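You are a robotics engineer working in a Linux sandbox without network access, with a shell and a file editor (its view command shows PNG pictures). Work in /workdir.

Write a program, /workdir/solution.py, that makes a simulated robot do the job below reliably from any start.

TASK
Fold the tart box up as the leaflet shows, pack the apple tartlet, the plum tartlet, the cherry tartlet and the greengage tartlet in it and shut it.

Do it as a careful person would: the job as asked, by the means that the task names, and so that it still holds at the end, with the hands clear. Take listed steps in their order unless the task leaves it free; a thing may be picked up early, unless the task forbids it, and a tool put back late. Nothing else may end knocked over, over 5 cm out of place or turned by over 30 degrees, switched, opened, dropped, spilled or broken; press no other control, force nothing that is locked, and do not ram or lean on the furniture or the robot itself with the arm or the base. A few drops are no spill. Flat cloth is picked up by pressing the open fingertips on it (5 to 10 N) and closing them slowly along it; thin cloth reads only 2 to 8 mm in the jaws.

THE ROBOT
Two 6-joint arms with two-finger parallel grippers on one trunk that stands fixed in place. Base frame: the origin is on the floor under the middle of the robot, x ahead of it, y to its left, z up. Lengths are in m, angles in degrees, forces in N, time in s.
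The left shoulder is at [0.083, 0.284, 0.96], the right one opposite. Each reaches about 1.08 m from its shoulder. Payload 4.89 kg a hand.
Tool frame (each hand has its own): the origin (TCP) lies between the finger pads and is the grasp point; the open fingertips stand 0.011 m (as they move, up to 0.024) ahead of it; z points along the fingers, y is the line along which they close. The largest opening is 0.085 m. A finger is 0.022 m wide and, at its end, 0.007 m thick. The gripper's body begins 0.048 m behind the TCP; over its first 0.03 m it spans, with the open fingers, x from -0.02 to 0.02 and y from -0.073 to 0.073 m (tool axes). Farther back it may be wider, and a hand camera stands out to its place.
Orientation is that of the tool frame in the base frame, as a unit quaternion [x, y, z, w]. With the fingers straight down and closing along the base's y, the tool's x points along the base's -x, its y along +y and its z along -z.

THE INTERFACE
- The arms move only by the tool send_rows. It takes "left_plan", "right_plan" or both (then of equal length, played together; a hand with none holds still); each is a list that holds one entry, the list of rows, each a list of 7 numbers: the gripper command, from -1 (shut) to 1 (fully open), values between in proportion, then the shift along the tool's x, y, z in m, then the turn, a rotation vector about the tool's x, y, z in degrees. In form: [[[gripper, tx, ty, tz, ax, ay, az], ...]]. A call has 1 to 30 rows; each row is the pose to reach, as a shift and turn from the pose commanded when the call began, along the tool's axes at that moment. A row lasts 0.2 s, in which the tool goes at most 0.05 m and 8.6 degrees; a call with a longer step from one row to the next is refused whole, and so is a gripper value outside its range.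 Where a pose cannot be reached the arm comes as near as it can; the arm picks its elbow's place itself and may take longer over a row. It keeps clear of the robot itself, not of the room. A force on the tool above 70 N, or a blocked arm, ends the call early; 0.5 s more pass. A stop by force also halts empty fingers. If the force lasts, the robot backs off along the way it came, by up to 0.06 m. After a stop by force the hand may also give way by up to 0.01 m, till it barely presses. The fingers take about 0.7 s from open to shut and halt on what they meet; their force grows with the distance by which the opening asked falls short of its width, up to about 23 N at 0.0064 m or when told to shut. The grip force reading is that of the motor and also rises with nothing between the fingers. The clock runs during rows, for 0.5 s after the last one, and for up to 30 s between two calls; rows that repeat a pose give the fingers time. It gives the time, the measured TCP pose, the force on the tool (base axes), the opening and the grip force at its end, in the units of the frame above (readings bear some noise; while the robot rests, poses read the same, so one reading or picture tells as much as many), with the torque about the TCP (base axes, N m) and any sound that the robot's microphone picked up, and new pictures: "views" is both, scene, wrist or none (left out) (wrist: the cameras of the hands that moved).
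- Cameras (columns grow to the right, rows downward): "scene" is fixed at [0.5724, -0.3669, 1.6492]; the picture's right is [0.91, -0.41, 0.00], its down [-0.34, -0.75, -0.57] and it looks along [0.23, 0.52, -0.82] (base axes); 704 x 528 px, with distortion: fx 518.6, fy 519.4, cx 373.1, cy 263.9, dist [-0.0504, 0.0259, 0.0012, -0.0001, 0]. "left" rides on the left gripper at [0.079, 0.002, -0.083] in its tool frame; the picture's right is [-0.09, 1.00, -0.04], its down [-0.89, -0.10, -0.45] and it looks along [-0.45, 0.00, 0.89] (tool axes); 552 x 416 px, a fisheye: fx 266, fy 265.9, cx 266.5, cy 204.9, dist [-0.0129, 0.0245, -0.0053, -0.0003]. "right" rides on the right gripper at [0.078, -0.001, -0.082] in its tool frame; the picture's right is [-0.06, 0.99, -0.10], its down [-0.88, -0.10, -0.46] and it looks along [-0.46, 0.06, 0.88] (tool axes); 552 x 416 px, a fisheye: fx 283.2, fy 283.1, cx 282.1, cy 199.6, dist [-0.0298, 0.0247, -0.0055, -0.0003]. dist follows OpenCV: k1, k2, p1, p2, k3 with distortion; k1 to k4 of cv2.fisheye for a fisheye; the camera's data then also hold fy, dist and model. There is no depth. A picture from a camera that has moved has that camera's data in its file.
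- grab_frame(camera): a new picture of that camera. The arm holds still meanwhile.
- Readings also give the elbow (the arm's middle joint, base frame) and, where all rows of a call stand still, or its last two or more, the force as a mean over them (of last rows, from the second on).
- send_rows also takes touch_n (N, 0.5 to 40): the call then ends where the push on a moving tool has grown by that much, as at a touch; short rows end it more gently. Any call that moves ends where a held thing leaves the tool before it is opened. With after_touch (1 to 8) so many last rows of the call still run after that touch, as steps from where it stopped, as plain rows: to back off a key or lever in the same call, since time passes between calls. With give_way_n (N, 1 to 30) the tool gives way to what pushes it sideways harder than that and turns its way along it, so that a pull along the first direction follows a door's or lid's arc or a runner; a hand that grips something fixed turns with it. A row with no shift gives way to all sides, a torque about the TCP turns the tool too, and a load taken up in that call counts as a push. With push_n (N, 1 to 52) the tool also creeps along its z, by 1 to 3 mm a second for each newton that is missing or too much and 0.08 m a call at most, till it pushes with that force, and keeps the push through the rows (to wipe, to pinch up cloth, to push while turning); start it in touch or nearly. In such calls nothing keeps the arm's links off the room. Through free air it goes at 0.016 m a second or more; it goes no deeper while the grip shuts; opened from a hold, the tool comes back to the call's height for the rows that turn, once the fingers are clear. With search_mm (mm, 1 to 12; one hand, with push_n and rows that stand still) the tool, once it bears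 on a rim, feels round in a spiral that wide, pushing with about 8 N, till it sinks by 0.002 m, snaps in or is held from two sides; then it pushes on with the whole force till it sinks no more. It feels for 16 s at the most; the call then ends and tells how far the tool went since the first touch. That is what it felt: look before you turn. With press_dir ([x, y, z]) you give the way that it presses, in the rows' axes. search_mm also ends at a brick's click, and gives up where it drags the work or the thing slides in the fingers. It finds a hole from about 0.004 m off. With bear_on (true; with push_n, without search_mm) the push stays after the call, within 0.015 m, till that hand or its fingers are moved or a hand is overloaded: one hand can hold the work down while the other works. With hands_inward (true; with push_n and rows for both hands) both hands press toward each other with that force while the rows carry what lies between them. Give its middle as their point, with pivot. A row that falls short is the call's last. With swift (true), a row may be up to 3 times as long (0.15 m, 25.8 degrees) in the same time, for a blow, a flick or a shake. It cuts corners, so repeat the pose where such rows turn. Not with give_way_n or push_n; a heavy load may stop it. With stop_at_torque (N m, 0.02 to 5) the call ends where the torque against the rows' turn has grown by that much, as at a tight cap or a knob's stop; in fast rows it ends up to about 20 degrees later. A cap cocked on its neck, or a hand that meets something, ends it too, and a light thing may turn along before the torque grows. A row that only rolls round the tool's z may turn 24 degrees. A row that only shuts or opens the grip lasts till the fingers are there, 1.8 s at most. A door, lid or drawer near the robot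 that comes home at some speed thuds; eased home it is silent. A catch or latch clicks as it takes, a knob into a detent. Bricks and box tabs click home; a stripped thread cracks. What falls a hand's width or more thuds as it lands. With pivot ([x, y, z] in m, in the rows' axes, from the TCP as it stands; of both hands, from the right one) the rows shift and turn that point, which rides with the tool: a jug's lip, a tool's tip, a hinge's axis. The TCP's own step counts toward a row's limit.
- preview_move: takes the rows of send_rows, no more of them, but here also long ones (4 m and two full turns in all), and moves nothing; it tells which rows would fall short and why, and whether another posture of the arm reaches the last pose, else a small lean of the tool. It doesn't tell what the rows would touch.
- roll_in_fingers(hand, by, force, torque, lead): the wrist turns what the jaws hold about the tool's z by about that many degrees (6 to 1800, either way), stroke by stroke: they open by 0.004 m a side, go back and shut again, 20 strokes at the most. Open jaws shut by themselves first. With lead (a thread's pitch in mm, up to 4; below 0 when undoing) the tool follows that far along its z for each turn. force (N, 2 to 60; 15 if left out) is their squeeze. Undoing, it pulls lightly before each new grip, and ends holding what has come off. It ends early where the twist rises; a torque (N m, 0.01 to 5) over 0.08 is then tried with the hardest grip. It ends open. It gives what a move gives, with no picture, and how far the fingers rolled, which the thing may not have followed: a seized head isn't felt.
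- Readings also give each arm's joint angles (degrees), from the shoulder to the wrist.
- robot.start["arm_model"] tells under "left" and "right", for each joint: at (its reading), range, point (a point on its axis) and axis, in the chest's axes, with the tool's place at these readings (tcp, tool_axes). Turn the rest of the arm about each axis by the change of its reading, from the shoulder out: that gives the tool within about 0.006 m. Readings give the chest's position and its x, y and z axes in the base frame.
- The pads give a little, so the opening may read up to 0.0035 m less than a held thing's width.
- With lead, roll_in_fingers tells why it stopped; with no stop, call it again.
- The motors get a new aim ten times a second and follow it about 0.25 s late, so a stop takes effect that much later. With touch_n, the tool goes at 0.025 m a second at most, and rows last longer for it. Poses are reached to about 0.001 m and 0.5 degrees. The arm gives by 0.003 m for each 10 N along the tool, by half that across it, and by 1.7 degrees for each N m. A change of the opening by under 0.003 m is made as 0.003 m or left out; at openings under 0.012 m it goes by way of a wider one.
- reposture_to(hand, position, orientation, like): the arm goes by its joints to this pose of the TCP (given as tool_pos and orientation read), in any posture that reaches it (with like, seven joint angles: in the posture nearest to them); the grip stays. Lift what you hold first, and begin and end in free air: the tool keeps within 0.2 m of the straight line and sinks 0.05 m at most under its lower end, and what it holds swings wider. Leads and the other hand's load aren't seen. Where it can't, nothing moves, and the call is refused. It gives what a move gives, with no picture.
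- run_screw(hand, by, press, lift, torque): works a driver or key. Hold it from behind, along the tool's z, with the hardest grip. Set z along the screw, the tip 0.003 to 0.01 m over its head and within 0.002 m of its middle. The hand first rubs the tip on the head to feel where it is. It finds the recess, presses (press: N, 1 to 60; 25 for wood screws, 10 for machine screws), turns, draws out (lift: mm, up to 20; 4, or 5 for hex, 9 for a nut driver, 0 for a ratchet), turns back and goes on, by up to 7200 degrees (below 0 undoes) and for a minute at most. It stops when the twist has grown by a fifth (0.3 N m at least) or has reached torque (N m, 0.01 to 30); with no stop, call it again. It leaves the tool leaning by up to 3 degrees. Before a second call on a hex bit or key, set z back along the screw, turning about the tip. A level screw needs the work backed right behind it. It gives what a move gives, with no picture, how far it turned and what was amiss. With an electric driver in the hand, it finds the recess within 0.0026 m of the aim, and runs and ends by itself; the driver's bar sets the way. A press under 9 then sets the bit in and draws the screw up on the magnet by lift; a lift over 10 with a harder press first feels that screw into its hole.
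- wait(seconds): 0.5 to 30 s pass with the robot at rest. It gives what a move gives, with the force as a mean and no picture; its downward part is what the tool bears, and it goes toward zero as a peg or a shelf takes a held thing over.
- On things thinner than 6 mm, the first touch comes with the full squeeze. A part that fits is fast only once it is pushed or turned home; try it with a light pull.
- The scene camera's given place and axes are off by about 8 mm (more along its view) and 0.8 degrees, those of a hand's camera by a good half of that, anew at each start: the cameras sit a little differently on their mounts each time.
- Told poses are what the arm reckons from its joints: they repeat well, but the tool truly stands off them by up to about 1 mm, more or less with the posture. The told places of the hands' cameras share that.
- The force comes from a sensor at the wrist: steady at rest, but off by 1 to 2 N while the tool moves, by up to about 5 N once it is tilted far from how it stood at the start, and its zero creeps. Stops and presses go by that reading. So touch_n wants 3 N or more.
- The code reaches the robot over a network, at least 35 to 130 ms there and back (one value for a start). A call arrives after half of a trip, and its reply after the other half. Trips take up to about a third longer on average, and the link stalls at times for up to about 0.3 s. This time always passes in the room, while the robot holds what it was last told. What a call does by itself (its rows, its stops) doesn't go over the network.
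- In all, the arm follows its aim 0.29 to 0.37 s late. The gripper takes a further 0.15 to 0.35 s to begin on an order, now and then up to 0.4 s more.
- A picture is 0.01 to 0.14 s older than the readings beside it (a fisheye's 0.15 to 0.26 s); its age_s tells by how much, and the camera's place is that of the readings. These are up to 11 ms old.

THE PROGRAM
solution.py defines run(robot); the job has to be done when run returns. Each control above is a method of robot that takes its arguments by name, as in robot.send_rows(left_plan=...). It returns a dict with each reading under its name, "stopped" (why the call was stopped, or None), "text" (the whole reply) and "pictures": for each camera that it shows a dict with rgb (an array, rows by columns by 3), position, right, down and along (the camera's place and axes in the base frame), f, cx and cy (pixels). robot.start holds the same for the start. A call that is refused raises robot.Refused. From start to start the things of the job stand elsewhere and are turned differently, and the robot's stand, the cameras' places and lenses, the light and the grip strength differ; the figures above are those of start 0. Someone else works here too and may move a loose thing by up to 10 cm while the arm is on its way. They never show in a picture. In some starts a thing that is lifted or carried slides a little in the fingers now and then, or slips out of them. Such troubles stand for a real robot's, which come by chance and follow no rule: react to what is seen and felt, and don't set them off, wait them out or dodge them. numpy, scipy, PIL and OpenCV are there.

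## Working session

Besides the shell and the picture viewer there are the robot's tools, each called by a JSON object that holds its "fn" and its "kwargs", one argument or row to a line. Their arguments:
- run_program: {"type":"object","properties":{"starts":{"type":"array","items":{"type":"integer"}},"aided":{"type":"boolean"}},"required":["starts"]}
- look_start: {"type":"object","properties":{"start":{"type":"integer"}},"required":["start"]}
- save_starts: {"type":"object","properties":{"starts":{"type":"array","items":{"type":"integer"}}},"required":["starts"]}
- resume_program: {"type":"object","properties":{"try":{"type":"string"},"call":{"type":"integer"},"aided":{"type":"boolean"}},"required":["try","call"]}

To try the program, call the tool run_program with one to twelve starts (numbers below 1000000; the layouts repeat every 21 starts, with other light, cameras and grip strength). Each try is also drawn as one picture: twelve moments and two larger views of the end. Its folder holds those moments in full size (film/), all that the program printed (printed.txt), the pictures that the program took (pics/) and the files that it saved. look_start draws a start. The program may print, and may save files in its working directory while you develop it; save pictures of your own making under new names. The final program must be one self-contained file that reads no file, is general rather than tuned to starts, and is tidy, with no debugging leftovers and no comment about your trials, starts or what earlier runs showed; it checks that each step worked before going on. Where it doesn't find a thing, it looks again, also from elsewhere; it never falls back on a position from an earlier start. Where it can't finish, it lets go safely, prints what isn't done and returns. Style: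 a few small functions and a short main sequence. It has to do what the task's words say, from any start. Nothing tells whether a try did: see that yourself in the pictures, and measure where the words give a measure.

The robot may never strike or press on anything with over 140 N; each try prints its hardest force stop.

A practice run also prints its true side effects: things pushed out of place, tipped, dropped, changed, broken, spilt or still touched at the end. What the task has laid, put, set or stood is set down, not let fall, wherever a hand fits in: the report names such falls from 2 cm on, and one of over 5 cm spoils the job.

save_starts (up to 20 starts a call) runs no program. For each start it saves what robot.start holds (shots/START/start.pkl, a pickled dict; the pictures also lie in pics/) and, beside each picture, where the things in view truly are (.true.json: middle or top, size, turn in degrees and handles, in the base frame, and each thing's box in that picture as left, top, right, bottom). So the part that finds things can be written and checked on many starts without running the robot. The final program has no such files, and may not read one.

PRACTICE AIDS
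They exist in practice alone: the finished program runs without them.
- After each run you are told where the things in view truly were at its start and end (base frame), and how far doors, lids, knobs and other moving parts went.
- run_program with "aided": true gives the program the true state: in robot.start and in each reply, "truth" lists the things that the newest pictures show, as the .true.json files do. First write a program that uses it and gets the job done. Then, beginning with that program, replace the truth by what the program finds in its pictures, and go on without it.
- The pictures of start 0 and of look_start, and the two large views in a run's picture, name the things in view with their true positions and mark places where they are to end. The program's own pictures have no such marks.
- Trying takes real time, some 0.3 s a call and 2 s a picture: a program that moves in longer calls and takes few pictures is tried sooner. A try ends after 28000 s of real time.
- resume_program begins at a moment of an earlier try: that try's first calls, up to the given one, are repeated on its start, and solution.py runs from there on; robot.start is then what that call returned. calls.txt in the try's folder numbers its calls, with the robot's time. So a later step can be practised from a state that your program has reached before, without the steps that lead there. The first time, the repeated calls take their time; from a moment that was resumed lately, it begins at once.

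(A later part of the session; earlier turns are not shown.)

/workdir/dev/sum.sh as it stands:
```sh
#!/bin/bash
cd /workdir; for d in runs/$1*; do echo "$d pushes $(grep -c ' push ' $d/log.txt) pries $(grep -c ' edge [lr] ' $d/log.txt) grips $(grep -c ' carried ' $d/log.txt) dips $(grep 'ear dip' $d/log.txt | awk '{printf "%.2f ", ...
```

{"fn": "run_program", "kwargs": {
  "starts": [24,26,14,3],
  "aided": true
}}

```text
start 24: the program ran to its end; ended at 502 s after 228 calls; force stops 0; side effects: tart box front is still touched; picture: runs/075_start24/film.png
truly, at the start (base frame, m): tart box middle [0.806, -0.045, 0.743], turned 47.0 degrees; apple tartlet middle [0.753, -0.342, 0.765], turned -92.0 degrees; tart box inside top [0.805, -0.044, 0.745], turned 47.0 degrees; plum tartlet middle [0.718, -0.234, 0.765], turned 122.0 degrees; cherry tartlet middle [0.643, -0.266, 0.765], turned -14.0 degrees; greengage tartlet middle [0.664, -0.351, 0.765], turned 101.0 degrees; tart box left back ear middle [0.655, -0.046, 0.743], turned to 0.0 degrees (shut 90.0, open 0.0); tart box left lid wing middle [0.583, 0.036, 0.743], turned to 0.0 degrees (shut 90.0, open 0.0); tart box back wall middle [0.726, 0.03, 0.743], turned to -0.0 degrees (shut 90.0, open 0.0); tart box lid middle [0.65, 0.102, 0.743], turned to -0.0 degrees (shut 90.0, open 0.0); tart box left side middle [0.734, -0.121, 0.743], turned to -0.0 degrees (shut 90.0, open 0.0); tart box lid flap middle [0.578, 0.171, 0.743], turned to -0.0 degrees (shut 90.0, open 0.0); tart box right lid wing middle [0.713, 0.173, 0.743], turned to 0.0 degrees (shut 90.0, open 0.0); tart box right back ear middle [0.798, 0.106, 0.743], turned to 0.0 degrees (shut 90.0, open 0.0); pastry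 board middle [0.705, -0.287, 0.748], turned -166.0 degrees; tart box right side middle [0.878, 0.031, 0.743], turned to -0.0 degrees (shut 90.0, open 0.0)
truly, at the end (base frame, m): tart box middle [0.701, 0.081, 0.743], turned 0.0 degrees; apple tartlet middle [0.753, -0.342, 0.765], turned -92.0 degrees; tart box inside top [0.701, 0.083, 0.745], turned 0.0 degrees; plum tartlet middle [0.718, -0.234, 0.765], turned 122.0 degrees; cherry tartlet middle [0.643, -0.266, 0.765], turned -14.0 degrees; greengage tartlet middle [0.664, -0.351, 0.765], turned 101.0 degrees; tart box front wall middle [0.7, -0.028, 0.743], turned to 0.1 degrees (shut 90.0, open 0.0); tart box wall top middle [0.7, -0.057, 0.743], turned to 4.1 degrees (shut 90.0, open 0.0); tart box left front ear middle [0.641, 0.001, 0.777], turned to 91.2 degrees (shut 90.0, open 0.0); tart box right front ear middle [0.761, 0.001, 0.778], turned to 91.2 degrees (shut 90.0, open 0.0); tart box inner wall middle [0.7, -0.086, 0.743], turned to -4.6 degrees (shut 90.0, open 0.0); tart box left side middle [0.613, 0.082, 0.768], turned to 70.5 degrees (shut 90.0, open 0.0); tart box right side middle [0.789, 0.081, 0.767], turned to 68.8 degrees (shut 90.0, open 0.0); tart box left back ear middle [0.64, 0.164, 0.777], turned to 85.4 degrees (shut 90.0, open 0.0); tart box right back ear middle [0.763, 0.164, 0.778], turned to 86.3 degrees (shut 90.0, open 0.0); tart box back wall middle [0.701, 0.191, 0.744], turned to -0.3 degrees (shut 90.0, open 0.0)
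truly, parts that move: tart box left back ear turns from 90 (shut) to 0 (open) degrees: 0 at the start, -40.5 to 146.4 on the way, 85.4 at the end; tart box left lid wing turns from 90 (shut) to 0 (open) degrees: 0 at the start, -0.1 to 0 on the way, -0.1 at the end; tart box back wall turns from 90 (shut) to 0 (open) degrees: -0 at the start, -0.3 to 10.5 on the way, -0.3 at the end; tart box lid turns from 90 (shut) to 0 (open) degrees: -0 at the start, -0.5 to -0 on the way, -0 at the end; tart box left side turns from 90 (shut) to 0 (open) degrees: -0 at the start, -0.3 to 149.8 on the way, 70.5 at the end; tart box lid flap turns from 90 (shut) to 0 (open) degrees: -0 at the start, -0 to -0 on the way, 0 at the end; tart box right lid wing turns from 90 (shut) to 0 (open) degrees: 0 at the start, 0 to 0 on the way, 0 at the end; tart box right back ear turns from 90 (shut) to 0 (open) degrees: 0 at the start, -27.4 to 148.1 on the way, 86.3 at the end

start 26: the program ran to its end; ended at 483 s after 232 calls; force stops 0; side effects: tart box front is still touched; picture: runs/075_start26/film.png
truly, at the start (base frame, m): tart box middle [0.812, 0.378, 0.737], turned 23.0 degrees; apple tartlet middle [0.953, 0.02, 0.757], turned 134.0 degrees; tart box inside top [0.812, 0.38, 0.738], turned 23.0 degrees; plum tartlet middle [1.022, 0.0, 0.757], turned -158.0 degrees; cherry tartlet middle [0.903, -0.041, 0.757], turned -2.0 degrees; greengage tartlet middle [0.955, -0.125, 0.757], turned 21.0 degrees; tart box left side middle [0.716, 0.338, 0.737], turned to -0.0 degrees (shut 90.0, open 0.0); tart box left back ear middle [0.674, 0.439, 0.737], turned to 0.0 degrees (shut 90.0, open 0.0); tart box left front ear middle [0.759, 0.237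, 0.737], turned to -0.0 degrees (shut 90.0, open 0.0); tart box left lid wing middle [0.641, 0.542, 0.737], turned to 0.0 degrees (shut 90.0, open 0.0); tart box back wall middle [0.77, 0.48, 0.737], turned to -0.0 degrees (shut 90.0, open 0.0); tart box front wall middle [0.855, 0.277, 0.737], turned to -0.0 degrees (shut 90.0, open 0.0); tart box lid middle [0.729, 0.576, 0.737], turned to -0.0 degrees (shut 90.0, open 0.0); tart box wall top middle [0.866, 0.251, 0.737], turned to -0.0 degrees (shut 90.0, open 0.0); tart box inner wall middle [0.877, 0.224, 0.737], turned to -0.0 degrees (shut 90.0, open 0.0); tart box right side middle [0.909, 0.419, 0.737], turned to -0.0 degrees (shut 90.0, open 0.0)
truly, at the end (base frame, m): tart box middle [0.804, 0.21, 0.737], turned -17.0 degrees; apple tartlet middle [0.953, 0.02, 0.757], turned 134.0 degrees; tart box inside top [0.804, 0.212, 0.738], turned -17.0 degrees; plum tartlet middle [1.022, 0.0, 0.757], turned -158.0 degrees; cherry tartlet middle [0.903, -0.041, 0.757], turned -2.0 degrees; greengage tartlet middle [0.955, -0.125, 0.757], turned 21.0 degrees; tart box front wall middle [0.772, 0.105, 0.737], turned to 0.1 degrees (shut 90.0, open 0.0); tart box inner wall middle [0.765, 0.083, 0.768], turned to -4.2 degrees (shut 90.0, open 0.0); tart box wall top middle [0.764, 0.081, 0.74], turned to 98.3 degrees (shut 90.0, open 0.0); tart box left front ear middle [0.728, 0.142, 0.764], turned to 77.7 degrees (shut 90.0, open 0.0); tart box right front ear middle [0.829, 0.115, 0.765], turned to 84.1 degrees (shut 90.0, open 0.0); tart box left side middle [0.726, 0.234, 0.762], turned to 86.1 degrees (shut 90.0, open 0.0); tart box right side middle [0.881, 0.186, 0.762], turned to 85.1 degrees (shut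 90.0, open 0.0); tart box left back ear middle [0.778, 0.305, 0.764], turned to 84.7 degrees (shut 90.0, open 0.0); tart box right back ear middle [0.878, 0.273, 0.765], turned to 87.0 degrees (shut 90.0, open 0.0); tart box back wall middle [0.836, 0.315, 0.737], turned to -0.2 degrees (shut 90.0, open 0.0)
truly, parts that move: tart box left side turns from 90 (shut) to 0 (open) degrees: -0 at the start, -1.9 to 148.2 on the way, 86.1 at the end; tart box left back ear turns from 90 (shut) to 0 (open) degrees: 0 at the start, -33.8 to 145.6 on the way, 84.7 at the end; tart box left front ear turns from 90 (shut) to 0 (open) degrees: -0 at the start, -33.8 to 139.8 on the way, 77.7 at the end; tart box left lid wing turns from 90 (shut) to 0 (open) degrees: 0 at the start, 0 to 0 on the way, -0 at the end; tart box back wall turns from 90 (shut) to 0 (open) degrees: -0 at the start, -1.1 to 4.9 on the way, -0.2 at the end; tart box front wall turns from 90 (shut) to 0 (open) degrees: -0 at the start, -0.1 to 91 on the way, 0.1 at the end; tart box lid turns from 90 (shut) to 0 (open) degrees: -0 at the start, -0.4 to -0 on the way, 0 at the end; tart box wall top turns from 90 (shut) to 0 (open) degrees: -0 at the start, -0 to 163.8 on the way, 98.3 at the end

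start 14: the program ran to its end; ended at 832 s after 381 calls; force stops 0; side effects: none; picture: runs/075_start14/film.png
truly, at the start (base frame, m): tart box middle [0.768, 0.201, 0.734], turned -34.0 degrees; apple tartlet middle [0.653, -0.445, 0.755], turned -121.0 degrees; tart box inside top [0.769, 0.203, 0.736], turned -34.0 degrees; plum tartlet middle [0.707, -0.376, 0.755], turned -127.0 degrees; cherry tartlet middle [0.777, -0.382, 0.755], turned -75.0 degrees; greengage tartlet middle [0.772, -0.489, 0.755], turned -157.0 degrees; pastry board middle [0.738, -0.417, 0.739], turned -107.0 degrees; tart box left front ear middle [0.62, 0.17, 0.734], turned to -0.0 degrees (shut 90.0, open 0.0); tart box front wall middle [0.706, 0.111, 0.734], turned to -0.0 degrees (shut 90.0, open 0.0); tart box wall top middle [0.69, 0.087, 0.734], turned to -0.0 degrees (shut 90.0, open 0.0); tart box inner wall middle [0.674, 0.064, 0.734], turned to 0.0 degrees (shut 90.0, open 0.0); tart box left side middle [0.682, 0.261, 0.734], turned to -0.0 degrees (shut 90.0, open 0.0); tart box right front ear middle [0.792, 0.052, 0.734], turned to -0.0 degrees (shut 90.0, open 0.0); tart box left back ear middle [0.744, 0.351, 0.734], turned to 0.0 degrees (shut 90.0, open 0.0); tart box right side middle [0.855, 0.142, 0.734], turned to -0.0 degrees (shut 90.0, open 0.0); tart box back wall middle [0.83, 0.292, 0.734], turned to -0.0 degrees (shut 90.0, open 0.0)
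truly, at the end (base frame, m): tart box middle [0.711, 0.115, 0.734], turned -5.0 degrees; tart box inside top [0.711, 0.117, 0.736], turned -5.0 degrees; tart box lid middle [0.711, 0.122, 0.783], turned to 93.8 degrees (shut 90.0, open 0.0); tart box wall top middle [0.703, 0.035, 0.785], turned to 92.4 degrees (shut 90.0, open 0.0); tart box lid flap middle [0.704, 0.043, 0.761], turned to 85.9 degrees (shut 90.0, open 0.0); tart box inner wall middle [0.704, 0.039, 0.76], turned to 86.8 degrees (shut 90.0, open 0.0); tart box right lid wing middle [0.786, 0.113, 0.764], turned to 88.7 degrees (shut 90.0, open 0.0); tart box front wall middle [0.703, 0.031, 0.76], turned to 89.5 degrees (shut 90.0, open 0.0); tart box right side middle [0.789, 0.108, 0.76], turned to 89.7 degrees (shut 90.0, open 0.0); tart box left front ear middle [0.654, 0.039, 0.76], turned to 89.6 degrees (shut 90.0, open 0.0); tart box left lid wing middle [0.636, 0.126, 0.764], turned to 88.6 degrees (shut 90.0, open 0.0); tart box left side middle [0.632, 0.123, 0.76], turned to 89.6 degrees (shut 90.0, open 0.0); tart box right back ear middle [0.768, 0.191, 0.76], turned to 89.4 degrees (shut 90.0, open 0.0); tart box back wall middle [0.718, 0.2, 0.76], turned to 87.6 degrees (shut 90.0, open 0.0); tart box left back ear middle [0.667, 0.201, 0.76], turned to 89.4 degrees (shut 90.0, open 0.0); leaflet middle [1.149, 0.07, 0.866], turned -84.0 degrees
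truly, parts that move: tart box left front ear turns from 90 (shut) to 0 (open) degrees: -0 at the start, -34.3 to 146.5 on the way, 89.6 at the end; tart box front wall turns from 90 (shut) to 0 (open) degrees: -0 at the start, -0 to 90.5 on the way, 89.5 at the end; tart box wall top turns from 90 (shut) to 0 (open) degrees: -0 at the start, -0 to 93.8 on the way, 92.4 at the end; tart box inner wall turns from 90 (shut) to 0 (open) degrees: 0 at the start, -0.6 to 123.6 on the way, 86.8 at the end; tart box left side turns from 90 (shut) to 0 (open) degrees: -0 at the start, -0 to 148.3 on the way, 89.6 at the end; tart box right front ear turns from 90 (shut) to 0 (open) degrees: -0 at the start, -27.5 to 146.2 on the way, 89.6 at the end; tart box left back ear turns from 90 (shut) to 0 (open) degrees: 0 at the start, -34.3 to 146.6 on the way, 89.4 at the end; tart box right side turns from 90 (shut) to 0 (open) degrees: -0 at the start, -0 to 146.1 on the way, 89.7 at the end

start 3: the program ran to its end; ended at 939 s after 417 calls; force stops 0; side effects: none; picture: runs/075_start3/film.png
truly, at the start (base frame, m): tart box middle [0.806, -0.045, 0.743], turned 47.0 degrees; apple tartlet middle [0.753, -0.342, 0.765], turned -92.0 degrees; tart box inside top [0.805, -0.044, 0.745], turned 47.0 degrees; plum tartlet middle [0.718, -0.234, 0.765], turned 122.0 degrees; cherry tartlet middle [0.643, -0.266, 0.765], turned -14.0 degrees; greengage tartlet middle [0.664, -0.351, 0.765], turned 101.0 degrees; tart box left lid wing middle [0.583, 0.036, 0.743], turned to 0.0 degrees (shut 90.0, open 0.0); tart box left back ear middle [0.655, -0.046, 0.743], turned to 0.0 degrees (shut 90.0, open 0.0); tart box lid middle [0.65, 0.102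, 0.743], turned to -0.0 degrees (shut 90.0, open 0.0); tart box lid flap middle [0.578, 0.171, 0.743], turned to -0.0 degrees (shut 90.0, open 0.0); pastry board middle [0.705, -0.286, 0.748], turned -166.0 degrees; tart box back wall middle [0.726, 0.031, 0.743], turned to -0.0 degrees (shut 90.0, open 0.0); tart box left side middle [0.734, -0.121, 0.743], turned to -0.0 degrees (shut 90.0, open 0.0); tart box right lid wing middle [0.712, 0.173, 0.743], turned to 0.0 degrees (shut 90.0, open 0.0); tart box right back ear middle [0.798, 0.106, 0.743], turned to 0.0 degrees (shut 90.0, open 0.0); tart box right side middle [0.878, 0.031, 0.743], turned to -0.0 degrees (shut 90.0, open 0.0)
truly, at the end (base frame, m): tart box middle [0.736, 0.072, 0.743], turned 4.0 degrees; tart box inside top [0.736, 0.074, 0.745], turned 4.0 degrees; tart box lid middle [0.736, 0.079, 0.793], turned to 93.4 degrees (shut 90.0, open 0.0); tart box wall top middle [0.742, -0.009, 0.794], turned to 93.6 degrees (shut 90.0, open 0.0); tart box lid flap middle [0.741, 0.0, 0.77], turned to 86.3 degrees (shut 90.0, open 0.0); tart box right lid wing middle [0.811, 0.082, 0.773], turned to 88.0 degrees (shut 90.0, open 0.0); tart box inner wall middle [0.742, -0.005, 0.769], turned to 85.6 degrees (shut 90.0, open 0.0); tart box front wall middle [0.742, -0.012, 0.769], turned to 89.5 degrees (shut 90.0, open 0.0); tart box right side middle [0.815, 0.078, 0.769], turned to 89.7 degrees (shut 90.0, open 0.0); tart box left front ear middle [0.692, -0.012, 0.769], turned to 89.6 degrees (shut 90.0, open 0.0); tart box left lid wing middle [0.661, 0.071, 0.773], turned to 88.9 degrees (shut 90.0, open 0.0); tart box left side middle [0.657, 0.066, 0.769], turned to 89.7 degrees (shut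 90.0, open 0.0); tart box right back ear middle [0.781, 0.157, 0.769], turned to 89.4 degrees (shut 90.0, open 0.0); tart box back wall middle [0.73, 0.157, 0.769], turned to 87.6 degrees (shut 90.0, open 0.0); tart box left back ear middle [0.68, 0.149, 0.769], turned to 89.4 degrees (shut 90.0, open 0.0); pastry board middle [0.705, -0.286, 0.748], turned -166.0 degrees
truly, parts that move: tart box left lid wing turns from 90 (shut) to 0 (open) degrees: 0 at the start, 0 to 151.7 on the way, 88.9 at the end; tart box left back ear turns from 90 (shut) to 0 (open) degrees: 0 at the start, -35.4 to 146.1 on the way, 89.4 at the end; tart box lid turns from 90 (shut) to 0 (open) degrees: -0 at the start, -0.5 to 93.4 on the way, 93.4 at the end; tart box lid flap turns from 90 (shut) to 0 (open) degrees: -0 at the start, -0 to 117.6 on the way, 86.3 at the end; tart box back wall turns from 90 (shut) to 0 (open) degrees: -0 at the start, -0.1 to 90.5 on the way, 87.6 at the end; tart box left side turns from 90 (shut) to 0 (open) degrees: -0 at the start, -0.4 to 148.6 on the way, 89.7 at the end; tart box right lid wing turns from 90 (shut) to 0 (open) degrees: 0 at the start, 0 to 150.1 on the way, 88 at the end; tart box right back ear turns from 90 (shut) to 0 (open) degrees: 0 at the start, -27.7 to 148.5 on the way, 89.4 at the end
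```

```bash
cd /workdir && dev/sum.sh 075; for s in 24 26; do echo == $s; grep -v -E "round|calib| down " runs/075_start$s/log.txt | sed -n '/done lay_out/,$p' | cut -c1-200; done; grep -h -E " (lifted|raised) " runs/075_start{14,3}/log.txt | cut -c1-150
```

```text
runs/075_start14 pushes 1 pries 6 grips 4 dips 0.35 0.43 0.36 0.38  shut 1.00 
#381 832s == done shut_lid true [ 0.6  0.1 -1.1] -0.1 tilt 0 BW=88 FW=90 IW=87 LBE=89 LFE=90 LLW=89 LS=90 L=94 LF=86 RBE=89 RLW=89 RS=90 WT=92
runs/075_start24 pushes 3 pries 3 grips 0 dips 0.62 0.44 0.39 0.49  shut 
#225 502s FAILED roll_inner_wall Trouble('the tabs do not click home') 
runs/075_start26 pushes 4 pries 3 grips 0 dips 0.59 0.34 0.33 0.30  shut 
#229 482s FAILED roll_inner_wall Trouble('the tabs do not click home') 
runs/075_start3 pushes 3 pries 6 grips 4 dips 0.29 0.21 0.35 0.34  shut 1.00 
#417 939s == done shut_lid true [ 0.1  0.2 -0. ] -0.1 tilt 0 BW=88 FW=90 IW=86 LBE=89 LFE=90 LLW=89 LS=90 L=93 LF=86 RBE=89 RLW=88 RS=90 WT=94
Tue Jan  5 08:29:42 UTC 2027
== 24
#39 124s == done lay_out true [-0.3 -0.   0.1] -0.3 tilt 0 
#43 133s edge l cmd [57.4 -0.8 -2.5] meas [62.3 -0.7  0.6] F [13.4 -0.9  3.7] w 24.1 
#44 137s lifted l cmd [54.1  0.8 10.8] meas [58.5  1.1 11.2] F [10.8 -0.5 -0.6] w 24.1 
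#46 140s raised l cmd [37.2  0.8 32.8] meas [38.7  1.5 33. ] F [3.7 0.4 1.4] w 24.1 true [-1.2  0.1  0.1] 0.1 tilt 0 RS=55
#51 156s over l cmd [-32.6   0.   18.3] meas [-31.1  -1.4  24.1] F [ 3.3 -1.2  9.6] w 0.0 true [-1.2  0.1  0.1] 0.1 tilt 0 RBE=-27 RFE=-27 RS=146
#56 166s edge l cmd [59.  -0.8 -0.5] meas [63.5 -0.9 -0.8] F [11.1  0.3  1.7] w 23.5 
#57 170s lifted l cmd [55.7  0.8 10.9] meas [59.7  0.5  8.3] F [10.3 -0.5 -3.3] w 23.5 
#59 173s raised l cmd [38.6  0.8 33.1] meas [40.1  0.5 32.5] F [ 4.2 -0.8 -1.3] w 24.1 true [-0.4  0.   0.1] 0.2 tilt 0 LS=54 RBE=-12 RFE=-12 RS=85
#64 189s over l cmd [-32.6  -0.   18.3] meas [-32.   -0.3  21.8] F [ 4.3 -1.4  9.1] w 0.0 true [-0.1 -0.3  0.1] -0.0 tilt 0 LBE=-40 LFE=-41 LS=150 RBE=-12 RFE=-12 RS=85
#66 191s == done fold_sides true [-0.1 -0.4  0.1] -0.0 tilt 0 LBE=-18 LFE=-18 LS=87 RBE=-12 RFE=-12 RS=85
#67 194s locate [693.9  75.2 741.4] 0.1 moved [ 0.4 -0.7] 0.3 share 1.0 true [-0.6  0.4  0.1] -0.3 tilt 0 LBE=-18 LFE=-18 LS=87 RBE=-12 RFE=-12 RS=85
#78 233s ear dip 1 0.6208403
#78 233s ear dip -1 0.4447488
#81 240s locate [694.5  74.9 741.4] -0.3 moved [ 0.6 -0.4] -0.3 share 1.0 true [-0.5  0.1  0.1] -0.2 tilt 0 LBE=86 LFE=-18 LS=88 RBE=87 RFE=-12 RS=85
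#96 289s ear dip 1 0.3866558
#96 289s ear dip -1 0.48716035
#97 289s == done fold_ears true [0.6 1.  0.1] -0.1 tilt 0 LBE=86 LFE=84 LS=88 RBE=87 RFE=85 RS=86
#98 293s locate [695.4  75.1 741.4] -0.2 moved [0.9 0.3] 0.1 share 1.0 true [-0.2  0.6  0.1] -0.2 tilt 0 LBE=86 LFE=84 LS=88 RBE=87 RFE=85 RS=86
#102 302s edge r cmd [54.7 -0.8 -2.5] meas [59.5  0.7  1.2] F [13.1 -1.8  7.5] w 24.1 
#103 306s lifted r cmd [51.6  0.8  9.9] meas [57.   1.8 10.3] F [14.8  1.4  1.3] w 24.1 
#105 309s raised r cmd [25.4  0.8 36.1] meas [25.9  1.2 35.9] F [3.8 0.6 0.3] w 24.1 true [-0.2  1.   0.1] -0.2 tilt 0 FW=27 IW=11 LBE=86 LS=88 RBE=87 RFE=85 RS=86 WT=12
#110 322s gripped r cmd [   0. -142.   22.] meas [  -0.4 -132.9   22.6] F [ 0.9 21.8 -1.2] w 58.9 
#111 328s drawn r cmd [ -0.  -79.2  73.8] meas [  1.2 -83.2  74.8] F [-0.8 -8.9 -7. ] w 49.9 
#118 338s drawn r cmd [ -0.  -79.2  43.8] meas [  1.3 -82.8  44.7] F [-0.8 -9.7 -6.5] w 49.9 
#119 338s pin l cmd [-0.6 41.2  6.7] meas [ 0.6 42.5  6.4] F [ 1.   0.2 43.3] w 0.0 true [ 0.6 -0.1  0.1] 0.1 tilt 0 FW=115 IW=-118 LBE=85 LS=55 RBE=86 RFE=155 RS=55
#122 340s == done raise_front true [0.6 0.1 0.1] 0.1 tilt 0 FW=65 IW=-67 LBE=85 LS=70 RBE=86 RFE=92 RS=69
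#125 346s tipped r cmd [ 45.  -61.8  60.2] meas [ 45.2 -61.4  60.3] F [-0.9  0.3 -0.2] w 0.0 true [0.6 0.1 0.1] 0.0 tilt 0 FW=65 IW=-67 LBE=85 LFE=91 LS=70 RBE=86 RFE=91 RS=69
#128 354s taken l cmd [ -0.  -42.8  57.3] meas [  0.3 -43.   57.7] F [-0.2  0.2 -0.2] w 0.0 
#132 362s roll l cmd [  0.  -47.8  35.3] meas [  0.3 -47.6  35.3] F [-0.2 -0.  -0.2] w 0.0 
#133 363s roll l cmd [  0.  -53.8  23.3] meas [ -0.5 -53.8  23.6] F [-0.3  0.5 -0.1] w 0.0 
#134 365s roll l cmd [  0.  -62.8  14.3] meas [  0.6 -62.   16.1] F [-0.1  1.4  2.9] w 0.0 
#135 367s roll l cmd [ -0.  -70.8   9.3] meas [  0.9 -70.6  12. ] F [-0.5  1.8  5.5] w 0.0 
#136 368s roll l cmd [ -0.  -78.8   5.3] meas [  0.6 -78.2   8.7] F [-0.2  2.9  7.3] w 0.0 
#141 374s seated l cmd [ -0.  -83.8 -10.4] meas [  1.6 -80.6   5.7] F [-6.1  9.2 34.9] w 0.0 true [ 1.4 27.9  0.1] -0.0 tilt 0 IW=-7 LBE=85 LFE=91 LS=70 RBE=86 RFE=91 RS=69 WT=6
#144 379s pinned l cmd [ -0.  -72.5 -10.4] meas [  2.1 -70.    5.6] F [-4.5  7.1 34.2] w 0.0 true [ 1.5 38.1  0.1] 0.2 tilt 0 IW=-7 LBE=85 LFE=91 LS=70 RBE=86 RFE=91 RS=69 WT=6
#152 390s latch r cmd [-48. -79.  23.] meas [-48.8 -78.   23.2] F [-0.3 -0.4  0.4] w 0.0 
#159 399s latch r cmd [-48. -79. -12.] meas [-48.4 -77.9   3.5] F [-8.  -5.2 33.6] w 0.0 
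#161 402s latch r cmd [-48.  -79.  -21.7] meas [-48.4 -77.8   3.3] F [-13.9  -8.4  55.2] w 0.0 
#166 414s roll l cmd [  0.  -70.8   9.3] meas [  0.  -70.7   9.4] F [-0.7  0.7  0.3] w 0.0 
#167 416s roll l cmd [ -0.  -78.8   5.3] meas [  1.4 -78.3   7.6] F [-0.3  2.   4. ] w 0.0 
#172 421s seated l cmd [ -0.  -83.7 -10.4] meas [  2.3 -80.9   5.8] F [-6.   9.  32.3] w 0.0 true [ 2.8 29.1  0.1] 0.1 tilt 0 IW=-5 LBE=85 LFE=91 LS=70 RBE=86 RFE=91 RS=69 WT=4
#175 426s pinned l cmd [ -0.  -72.3 -10.4] meas [  2.4 -70.    5.8] F [-2.7  6.4 33.7] w 0.0 true [ 3.4 39.9  0.1] -0.1 tilt 0 IW=-5 LBE=85 LFE=91 LS=70 RBE=86 RFE=91 RS=69 WT=4
#183 437s latch r cmd [-48. -79.  23.] meas [-47.5 -79.7  22.6] F [0.1 0.1 0.3] w 0.0 
#190 446s latch r cmd [-48. -79. -12.] meas [-47.6 -79.1   3.6] F [-9.2 -5.1 36. ] w 0.0 
#192 449s latch r cmd [-48.  -79.  -21.5] meas [-47.5 -79.    3.4] F [-14.7  -8.   55.6] w 0.0 
#197 461s roll l cmd [  0.  -70.8   9.3] meas [ -0.2 -70.9  10.1] F [-0.2  0.3 -0.2] w 0.0 
#198 463s roll l cmd [ -0.  -78.8   5.3] meas [  0.7 -77.8   7.3] F [-0.4  1.6  4.4] w 0.0 
#203 468s seated l cmd [ -0.  -83.8 -10.4] meas [  1.5 -80.1   5.8] F [-6.3  8.9 34.5] w 0.0 true [ 3.6 30.5  0.1] 0.2 tilt 0 IW=-5 LBE=85 LFE=91 LS=70 RBE=86 RFE=91 RS=69 WT=4
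#206 472s pinned l cmd [ -0.  -73.1 -10.4] meas [  1.7 -70.    5.7] F [-6.6  8.8 34.6] w 0.0 true [ 4.4 41.   0.1] -0.1 tilt 0 IW=-5 LBE=85 LFE=91 LS=70 RBE=86 RFE=91 RS=69 WT=4
#214 483s latch r cmd [-48. -79.  23.] meas [-48.5 -79.3  22.4] F [-0.2  0.5  0.5] w 0.0 
#221 493s latch r cmd [-48. -79. -12.] meas [-47.7 -79.1   3.5] F [-9.2 -4.3 36.7] w 0.0 
#223 496s latch r cmd [-48.  -79.  -21.2] meas [-47.7 -79.    3.3] F [-14.9  -7.4  56.5] w 0.0 
#225 502s FAILED roll_inner_wall Trouble('the tabs do not click home') 
#226 502s true [ 5.4 39.3  0.1] -0.1 tilt 0 IW=-5 LBE=85 LFE=91 LS=70 RBE=86 RFE=91 RS=69 WT=4
#227 502s true [ 5.4 39.3  0.1] -0.1 tilt 0 IW=-5 LBE=85 LFE=91 LS=70 RBE=86 RFE=91 RS=69 WT=4
#228 502s true [ 5.4 39.3  0.1] -0.1 tilt 0 IW=-5 LBE=85 LFE=91 LS=70 RBE=86 RFE=91 RS=69 WT=4
== 26
#43 123s == done lay_out true [-0.2  2.3  0.5] 0.0 tilt 0 
#47 132s edge l cmd [57.1 -0.8 -2.5] meas [62.1  0.2  0.2] F [14.8 -0.6  1.4] w 24.0 
#48 136s lifted l cmd [53.7  0.8 10.7] meas [58.   2.3 11.6] F [12.4  0.9 -2.2] w 24.0 
#50 139s raised l cmd [36.9  0.8 32.6] meas [38.7  1.6 33.9] F [ 5.1 -0.   0.2] w 24.0 true [-2.1  2.5  0.5] 0.8 tilt 0 RS=55
#55 154s over l cmd [-32.6   0.   18.3] meas [-31.   -0.1  23.6] F [4.  0.6 9.6] w 0.0 true [-2.1  2.3  0.5] 0.8 tilt 0 RBE=-25 RFE=-25 RS=145
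#60 165s edge l cmd [59.  -0.8 -0.5] meas [63.7 -1.1 -2. ] F [12.5 -1.2  0.3] w 24.0 
#61 168s lifted l cmd [55.7  0.8 10.8] meas [59.7 -0.1  9. ] F [ 9.6 -0.4 -2.4] w 23.5 
#63 171s raised l cmd [38.7  0.8 32.9] meas [40.4  0.8 32.9] F [ 5.3 -0.   0.1] w 24.0 true [0.2 2.1 0.5] 0.2 tilt 0 LS=54 RBE=-10 RFE=-10 RS=85
#68 187s over l cmd [-32.6  -0.   18.3] meas [-32.2  -0.2  23. ] F [ 5.1 -0.3  9. ] w 0.0 true [0.4 2.1 0.5] 0.2 tilt 0 LBE=-34 LFE=-34 LS=148 RBE=-10 RFE=-10 RS=85
#70 189s == done fold_sides true [0.4 2.1 0.5] 0.2 tilt 0 LBE=-15 LFE=-15 LS=86 RBE=-10 RFE=-10 RS=85
#71 191s locate [761.3 205.8 735. ] 3.7 moved [ 1.  -0.1] 0.2 share 0.83 true [-0.6  2.2  0.5] -0.0 tilt 0 LFE=-15 LS=86 RBE=-10 RFE=-10 RS=85
#82 229s ear dip 1 0.5861271
#82 229s ear dip -1 0.34048286
#85 236s locate [760.1 203.7 735. ] 2.4 moved [-1.3 -2. ] -1.3 share 1.0 true [-0.2  2.4  0.5] -0.0 tilt 0 LBE=85 LFE=-15 LS=87 RBE=87 RFE=-10 RS=85
#100 284s ear dip 1 0.3260626
#100 284s ear dip -1 0.30280456
#101 284s == done fold_ears true [1.  3.5 0.5] 0.2 tilt 0 LBE=85 LFE=81 LS=87 RBE=87 RFE=84 RS=85
#102 288s locate [761.9 205.9 735. ] 2.6 moved [1.9 2.1] 0.2 share 1.0 true [-0.8  1.5  0.5] 0.1 tilt 0 LBE=85 LFE=81 LS=87 RBE=87 RFE=84 RS=85
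#106 296s edge r cmd [54.6 -0.8 -2.5] meas [59.6 -0.5 -0.3] F [13.3 -2.   6. ] w 24.0 
#107 300s lifted r cmd [51.5  0.8  9.9] meas [56.2  1.2  9.7] F [11.4 -0.   0.4] w 24.0 
#109 303s raised r cmd [25.5  0.8 35.9] meas [26.2  0.8 35.5] F [ 2.7  0.2 -0.4] w 24.0 true [-0.7  2.2  0.5] 0.2 tilt 0 FW=27 IW=11 LBE=85 LFE=81 LS=87 RBE=87 RS=85 WT=12
#114 315s gripped r cmd [  -0. -142.   22.] meas [  -1.7 -134.2   20. ] F [ 0.9 17.1 -3.7] w 3.2 
#115 322s drawn r cmd [ -0.  -79.2  73.8] meas [ -0.4 -79.3  72.7] F [ -0.3  -2.9 -10. ] w 2.7 
#120 328s drawn r cmd [ -0.  -79.2  52.3] meas [ -0.1 -79.4  58.5] F [-2.1 -2.2  5.8] w 2.7 
#121 328s pin l cmd [-1.2 40.2  6.6] meas [-0.2 39.6  6.7] F [ 1.8 -3.3 44.2] w 0.0 true [-0.5  5.2  0.5] 0.4 tilt 0 FW=90 IW=-4 LBE=85 LFE=90 LS=83 RBE=87 RS=84 WT=4
#124 330s == done raise_front true [-0.5  5.2  0.5] 0.4 tilt 0 FW=50 IW=9 LBE=85 LFE=82 LS=83 RBE=87 RS=84 WT=12
#127 336s tipped r cmd [ 45.  -61.8  60.2] meas [ 44.9 -61.5  63.9] F [-0.9 -1.4  6.5] w 0.0 true [-0.5  5.2  0.5] 0.4 tilt 0 FW=91 IW=31 LBE=85 LFE=94 LS=82 RBE=87 RS=83 WT=37
#130 343s taken l cmd [ -0.  -42.8  57.3] meas [  0.2 -42.3  57.8] F [-2.2  3.2  0.4] w 0.0 
#134 350s roll l cmd [  0.  -47.8  35.3] meas [  0.8 -47.8  35.7] F [-0.4  0.2  0.7] w 0.0 
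#135 352s roll l cmd [  0.  -53.8  23.3] meas [  0.6 -53.1  23.5] F [-0.2 -0.1  0.4] w 0.0 
#136 354s roll l cmd [  0.  -62.8  14.3] meas [  1.7 -60.7  18.5] F [-0.9  5.   7.6] w 0.0 
#137 355s roll l cmd [ -0.  -70.8   9.3] meas [  3.2 -66.4  16.5] F [-0.7 11.  13.3] w 0.0 
#138 356s roll l cmd [ -0.  -78.8   5.3] meas [  4.4 -70.4  16.3] F [-1.1 18.8 19.6] w 0.0 
#141 359s seated l cmd [  0.  -80.3   0.4] meas [  4.6 -71.1  15.7] F [-3.3 22.2 29.8] w 0.0 true [ 9.1 22.9  0.5] 0.8 tilt 0 FW=53 IW=10 LBE=85 LFE=82 LS=82 RBE=87 RFE=84 RS=83 WT=45
#144 363s pinned l cmd [  0.  -71.5   0.4] meas [  2.4 -70.    6.2] F [ 0.4  4.1 10.1] w 0.0 true [11.1 13.3  0.5] -0.8 tilt 0 FW=71 IW=16 LBE=85 LFE=86 LS=82 RBE=87 RFE=86 RS=82 WT=37
#150 370s latch r cmd [-48.  -79.   45.2] meas [-47.6 -80.7  56.1] F [-9.  -8.8 18.6] w 0.0 
#157 379s latch r cmd [-48.  -79.   10.2] meas [-48.1 -76.9  19.4] F [-6.4 -0.1 16.5] w 0.0 
#163 387s latch r cmd [-48.  -79.  -15.5] meas [-46.1 -78.9  14.5] F [-15.8 -12.7  55.3] w 0.0 
#168 398s roll l cmd [ -0.  -70.8   9.3] meas [  0.1 -70.5   9.4] F [-0.  -0.1 -0.3] w 0.0 
#169 399s roll l cmd [ -0.  -78.8   5.3] meas [  1.1 -77.7   7.3] F [0.7 1.2 3.2] w 0.0 
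#174 404s seated l cmd [ -0.  -83.8 -10.6] meas [  2.7 -80.7   6.2] F [-5.2  7.7 34.5] w 0.0 true [39.8 14.9  0.5] -19.5 tilt 0 IW=5 LBE=85 LFE=81 LS=87 RBE=87 RFE=84 RS=85 WT=124
#177 409s pinned l cmd [ -0.  -72.4 -10.6] meas [  3.1 -70.    6.1] F [-3.2  5.3 34.1] w 0.0 true [40.  25.6  0.5] -19.6 tilt 0 IW=3 LBE=85 LFE=81 LS=87 RBE=87 RFE=84 RS=85 WT=96
#182 416s latch r cmd [-48.  -79.   46.9] meas [-45.8 -76.6  58.2] F [ 0.1  4.1 20. ] w 0.0 
#189 424s latch r cmd [-48.  -79.   11.9] meas [-46.9 -79.8  14.7] F [-2.  -2.8  7.6] w 0.0 
#196 433s latch r cmd [-48.  -79.  -18.9] meas [-45.6 -80.5   9.7] F [-17.8 -16.8  54.9] w 0.0 
#201 445s roll l cmd [ -0.  -70.8   9.3] meas [  1.3 -70.4   9.7] F [-0.3  0.1  0.1] w 0.0 
#202 447s roll l cmd [ -0.  -78.8   5.3] meas [  0.8 -78.5   6.7] F [0.6 0.7 2.7] w 0.0 
#207 452s seated l cmd [ -0.  -83.8 -10.4] meas [  2.5 -80.6   6.2] F [-5.   8.6 34.7] w 0.0 true [40.9 23.7  0.5] -19.6 tilt 0 LBE=85 LFE=78 LS=86 RBE=87 RFE=84 RS=85 WT=120
#210 456s pinned l cmd [ -0.  -72.5 -10.4] meas [  2.6 -70.    6.2] F [-3.8  7.3 34.4] w 0.0 true [41.7 34.5  0.5] -19.5 tilt 0 IW=-2 LBE=85 LFE=78 LS=86 RBE=87 RFE=84 RS=85 WT=98
#215 462s latch r cmd [-48.  -79.   46.1] meas [-46.6 -76.6  56.6] F [-0.   3.4 18.5] w 0.0 
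#220 468s latch r cmd [-48.  -79.   27.2] meas [-44.8 -71.9  50.1] F [-1.6 12.  38.5] w 0.0 
#227 477s latch r cmd [-48.  -79.   -7.8] meas [-47.1 -80.3   5.2] F [ -6.9 -10.4  26.3] w 0.0 
#229 482s FAILED roll_inner_wall Trouble('the tabs do not click home') 
#230 482s true [41.8 33.8  0.5] -19.6 tilt 0 IW=-4 LBE=85 LFE=78 LS=86 RBE=87 RFE=84 RS=85 WT=98
#231 482s true [41.8 33.8  0.5] -19.6 tilt 0 IW=-4 LBE=85 LFE=78 LS=86 RBE=87 RFE=84 RS=85 WT=98
#232 482s true [41.8 33.8  0.5] -19.6 tilt 0 IW=-4 LBE=85 LFE=78 LS=86 RBE=87 RFE=84 RS=85 WT=98
#29 87s lifted l cmd [55.6  0.8 11. ] meas [59.8  1.3 11.3] F [11.1 -1.  -2.4] w 23.5 
#31 89s raised l cmd [38.5  0.8 33.2] meas [42.3  2.1 35.8] F [8.5 0.  3.8] w 24.0 true [ 0.1  0.5 -1.1] 0.2 tilt 0 RS=53
#43 120s lifted l cmd [53.9  0.8 10.7] meas [58.9  0.2  8.7] F [12.7 -1.9 -1.4] w 23.5 
#45 123s raised l cmd [37.1  0.8 32.6] meas [39.1  0.6 34.1] F [8.3 0.1 4.4] w 24.0 true [ 0.3  0.3 -1.1] 0.2 tilt 0 LS=55 RBE=-11 RFE=-11 RS=85
#89 252s lifted r cmd [52.   0.8 10. ] meas [56.1  1.4  9.9] F [11.6 -0.4  0.9] w 24.0 
#91 255s raised r cmd [25.8  0.8 36.2] meas [26.9  1.2 37. ] F [ 4.  -0.2  1.6] w 24.0 true [ 0.6  1.6 -1.1] 0.1 tilt 0 IW=51 LBE=86 LFE=86 LS=87 RBE=
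#176 418s lifted l cmd [48.1  0.8  8.1] meas [52.2  0.8  8.5] F [11.8 -1.4 -2.2] w 23.5 
#178 421s raised l cmd [34.   0.8 26.5] meas [37.5  1.2 29.9] F [ 9.5 -0.   3.9] w 24.0 true [ 1.4 13.  42.9] 0.3 tilt 31 BW=31 IW=91 LBE=85 LS=90 RBE
#188 450s lifted l cmd [48.1  0.8  8.6] meas [51.8  0.9  5.6] F [10.  -1.1 -3.5] w 24.0 
#190 452s raised l cmd [33.5  0.8 27.5] meas [35.3  0.8 27.8] F [ 7.6 -1.3  3.2] w 24.0 true [ 1.4 13.  42.9] 0.3 tilt 31 BW=31 IW=91 LBE=85 LLW=54 LS
#202 481s lifted l cmd [46.7  0.8  8. ] meas [52.1  0.5  9. ] F [12.  -0.6  0.1] w 23.5 
#204 484s raised l cmd [32.8  0.8 26.1] meas [35.3  0.4 27.3] F [5.3 0.2 2.3] w 24.0 true [ 1.4 13.  42.9] 0.3 tilt 31 BW=31 IW=91 LBE=85 LLW=89 LS=90
#44 136s lifted l cmd [54.1  0.8 10.8] meas [57.6  1.9 11.2] F [11.   0.1 -3.9] w 24.0 
#46 138s raised l cmd [37.1  0.8 33. ] meas [39.1  1.6 33.3] F [ 6.1 -0.3 -1.8] w 24.0 true [-1.6  0.5 -0. ] 0.1 tilt 0 RS=54
#57 169s lifted l cmd [55.7  0.8 10.8] meas [59.8  0.5  9.1] F [12.2  1.3 -1.2] w 23.599999999999998 
#59 172s raised l cmd [38.8  0.8 32.8] meas [40.7  0.8 32.6] F [5.3 1.8 0.8] w 24.0 true [ 0.2  0.3 -0. ] -0.1 tilt 0 LS=54 RBE=-12 RFE=-12 RS=85
#104 308s lifted r cmd [51.4  0.8  9.7] meas [56.6  2.  10.5] F [12.4  0.1  1.5] w 24.0 
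#106 311s raised r cmd [25.6  0.8 35.4] meas [26.6  1.2 35.9] F [ 2.4 -0.5  1. ] w 24.0 true [-0.5  1.6 -0. ] -0.0 tilt 0 FW=26 IW=12 LBE=86 LFE=84 LS
#194 490s lifted l cmd [45.9  0.8  7.9] meas [50.4  1.   8.2] F [13.3  1.5 -2.7] w 24.0 
#196 492s raised l cmd [32.1  0.8 25.8] meas [34.1  0.8 26.3] F [ 6.   1.3 -0.9] w 23.599999999999998 true [-1.2 13.5 45. ] -0.1 tilt 32 BW=32 FW=89 I
#208 525s lifted l cmd [49.6  0.8  8.4] meas [53.6  1.1  6.2] F [ 8.9 -1.9 -3.3] w 23.599999999999998 
#210 528s raised l cmd [35.2  0.8 27.1] meas [37.   1.3 27.5] F [ 4.9  0.  -0.4] w 23.599999999999998 true [-0.9 13.5 45. ] -0.1 tilt 32 BW=32 FW=89 I
#222 558s lifted l cmd [47.   0.8  8.4] meas [51.5  0.5  9. ] F [11.  -0.1 -0.6] w 23.599999999999998 
#224 560s raised l cmd [32.7  0.8 27.1] meas [33.8  0.8 27.1] F [ 1.5 -1.1 -0.6] w 23.599999999999998 true [-0.9 13.5 45. ] -0.1 tilt 32 BW=32 FW=89 I
```

```bash
cd /workdir && grep -h -E " (tipped|taken) " runs/06[17]*/log.txt | awk '{$1="";$2="";print}' | sed -e 's/cmd.*meas//' -e 's/tilt 0//' -e 's/LBE.*WT/WT/' | cut -c1-140 | paste - - | cut -c1-210; grep -h " seated " runs/06[17]*/log.txt | cut -c1-130 | head -30
```

```text
  tipped r  [ 45.7 -62.8 63.6] F [-1.5 -3.6 6. ] w 0.0 true [0.5 1.6 1.2] -0.2  FW=91 IW=64 WT=17	  taken l  [ -0.3 -42.9 57.7] F [-1.3 -1.9 2.9] w 0.0
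  tipped r  [ 45.4 -62.9 62.7] F [-0.8 -4.9 6.5] w 0.0 true [0.3 1.7 0.2] -0.5  FW=91 IW=69 WT=16	  taken l  [ -0.2 -43.3 57.9] F [-0.1 -1.1 1.7] w 0.0
  tipped r  [ 45.2 -62.2 63.6] F [ 0.2 -2.2 6.5] w 0.0 true [-0.3 0.8 0.1] -0.3  FW=91 IW=56 WT=23	  taken l  [ -0.2 -42.3 57.3] F [ 0. -0.7 4. ] w 0.0
  tipped r  [ 46.1 -62.2 63.7] F [-0.7 -2.8 6.6] w 0.0 true [-1.4 1.8 -0.5] 0.4  FW=91 IW=56 WT=21	  taken l  [ -0.2 -43.4 58.3] F [-0.2 -0.4 3.3] w 0.0
  tipped r  [ 45.1 -62. 63.1] F [-1.4 -4. 6.3] w 0.0 true [-0.6 1.3 -0.1] 0.1  FW=91 IW=60 WT=20	  taken l  [ -0.2 -43. 57.7] F [-0.4 -1.2 2.5] w 0.0
  tipped r  [ 45.2 -63.1 62.8] F [-1. -3.7 7.5] w 0.0 true [0.5 2.1 0.1] 0.2  FW=91 IW=68 WT=16	  taken l  [ 0.1 -42.8 58.3] F [ 0.2 -0.6 2.2] w 0.0
  tipped r  [ 45.2 -61.6 63.8] F [-1.4 -2.1 6.8] w 0.0 true [-0.2 1.1 0.1] -0.0  FW=91 IW=54 WT=27	  taken l  [ -0.3 -43. 58.4] F [ 1.3 -0. 2.6] w 0.0
  tipped r  [ 45.2 -62.9 63.5] F [-0.9 -3.7 6.5] w 0.0 true [ 0.5 2.8 -0.6] 0.4  FW=91 IW=61 WT=18	  taken l  [ 0.3 -42.9 57.9] F [-0.8 -1.7 2.6] w 0.0
  tipped r  [ 45.5 -62.4 64.1] F [-0.6 -2.8 6.3] w 0.0 true [-0.1 1. -0.3] -0.5  FW=91 IW=55 WT=22	  taken l  [ 0.7 -43.1 58.6] F [-0.4 -1.5 2.7] w 0.0
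  tipped r  [ 45.4 -62.2 63.3] F [-1.6 -3.2 5.6] w 0.0 true [-0.5 2. 0.1] 0.7  FW=91 IW=59 WT=18	  taken l  [ -0.2 -42.3 57.8] F [ 0. -0.7 2.8] w 0.0
  tipped r  [ 44.5 -61.5 63.2] F [-0.7 -1.7 4.9] w 0.0 true [ 0.3 1. -0.6] 0.1  FW=91 IW=68 WT=13	  taken l  [ 0.6 -43. 57.8] F [ 1.3 -0.6 3.1] w 0.0
  tipped r  [ 45.6 -63.1 63.6] F [-0.4 -3.3 6.7] w 0.0 true [-0.8 1.3 0.2] -0.5  FW=91 IW=65 WT=16	  taken l  [ 0.5 -42.9 57.9] F [-0.1 -0.9 2.2] w 0.0
  tipped r  [ 45.3 -62.7 62.7] F [-1. -3.8 6.4] w 0.0 true [ 0.7 2. -0.8] -0.4  FW=91 IW=67 WT=16	  taken l  [ -0.4 -43.6 58.1] F [-0.2 -0.7 2.5] w 0.0
  tipped r  [ 45.4 -62.9 63.4] F [-1.6 -4.1 7.2] w 0.0 true [0.1 2.2 0.8] -0.1  FW=92 IW=63 WT=16	  taken l  [ -0.4 -42.1 57.2] F [-0.3 -1. 1.7] w 0.0
  tipped r  [ 45.3 -62.9 63.2] F [-2.5 -3.4 6.1] w 0.0 true [-0.5 1.3 -0.5] -0.1  FW=91 IW=69 WT=15	  taken l  [ 0.6 -43.5 58.1] F [-0.7 -0.8 2.2] w 0.0
  tipped r  [ 44.8 -62.1 62.9] F [-1.7 -3.1 5.5] w 0.0 true [-0.5 1.6 0.4] -0.1  FW=91 IW=69 WT=14	  taken l  [ 0.8 -42.9 57.6] F [-0.1 -1.9 1.5] w 0.0
  tipped r  [ 44.7 -62. 63.5] F [-1.2 -2.4 5.9] w 0.0 true [-1.3 1.5 -0.1] 0.0  FW=91 IW=66 WT=15	  taken l  [ -0.1 -42.7 57.6] F [ 0.3 -0.7 3. ] w 0.0
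  tipped r  [ 45. -62.5 63.3] F [-2.3 -4.5 6.4] w 0.0 true [ 0.1 2.3 -0.1] -0.1  FW=91 IW=66 WT=17	  taken l  [ -0. -43.2 57.4] F [ 0.7 -1.1 2. ] w 0.0
  tipped r  [ 45.2 -62.5 62.6] F [-1.3 -3.3 5.6] w 0.0 true [-0.6 1.2 0.4] 0.0  FW=90 IW=70 WT=15	  taken l  [ -0.2 -42.3 58.1] F [-0.1 -0.5 2. ] w 0.0
  tipped r  [ 45.4 -61.9 63.6] F [-1.4 -3.1 5.7] w 0.0 true [-0.8 2.1 -0. ] 0.6  FW=91 IW=60 WT=16	  taken l  [ 0.5 -42.7 58.3] F [-0. -0.3 2.4] w 0.0
#135 383s seated l cmd [  0.  -82.8  -7.2] meas [  1.7 -75.8   5.4] F [-5.8 17.1 29.9] w 0.0 true [ 0.1 -4.2  0.2] -0.1 tilt 0 FW=
#132 378s seated l cmd [ -0.  -82.7  -7.2] meas [  0.9 -75.2   5.4] F [-9.5 18.  30.9] w 0.0 true [ 0.8 -2.6 -0.8] -0.1 tilt 0 FW=
#122 312s seated l cmd [ -0. -83.  -8.] meas [  0.8 -76.8   5.6] F [-6.  12.4 32.6] w 0.0 true [ 2.2 -4.6  0.8] 0.3 tilt 0 FW=90 I
#121 313s seated l cmd [  0.  -83.   -7.9] meas [  1.5 -76.2   5.3] F [-8.4 19.2 30.5] w 0.0 true [ 0.5 -4.6 -0.5] 0.2 tilt 0 FW=9
#127 363s seated l cmd [ -0.  -82.5  -6.4] meas [  1.2 -75.9   5.4] F [-8.3 14.5 32.6] w 0.0 true [-0.  -3.7  0.4] -0.0 tilt 0 FW=
#113 293s seated l cmd [  0.  -82.6  -6.7] meas [  1.4 -76.2   5.7] F [-5.9 15.8 32.5] w 0.0 true [ 0.2 -3.7 -0.1] 0.1 tilt 0 FW=9
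#121 319s seated l cmd [ -0.  -82.7  -6.9] meas [  1.2 -75.7   5.7] F [-7.5 15.6 32.3] w 0.0 true [ 1.1 -3.5 -0.1] 0.2 tilt 0 FW=9
#120 304s seated l cmd [ -0.  -82.6  -6.9] meas [  1.6 -75.5   5.8] F [-5.7 17.5 29.4] w 0.0 true [-0.6 -3.5  0.4] 0.1 tilt 0 FW=9
#119 296s seated l cmd [ -0.  -82.8  -7.4] meas [  2.4 -77.2   5.5] F [-4.8 16.  29.9] w 0.0 true [ 2.  -4.7 -0. ] 0.2 tilt 0 FW=9
```

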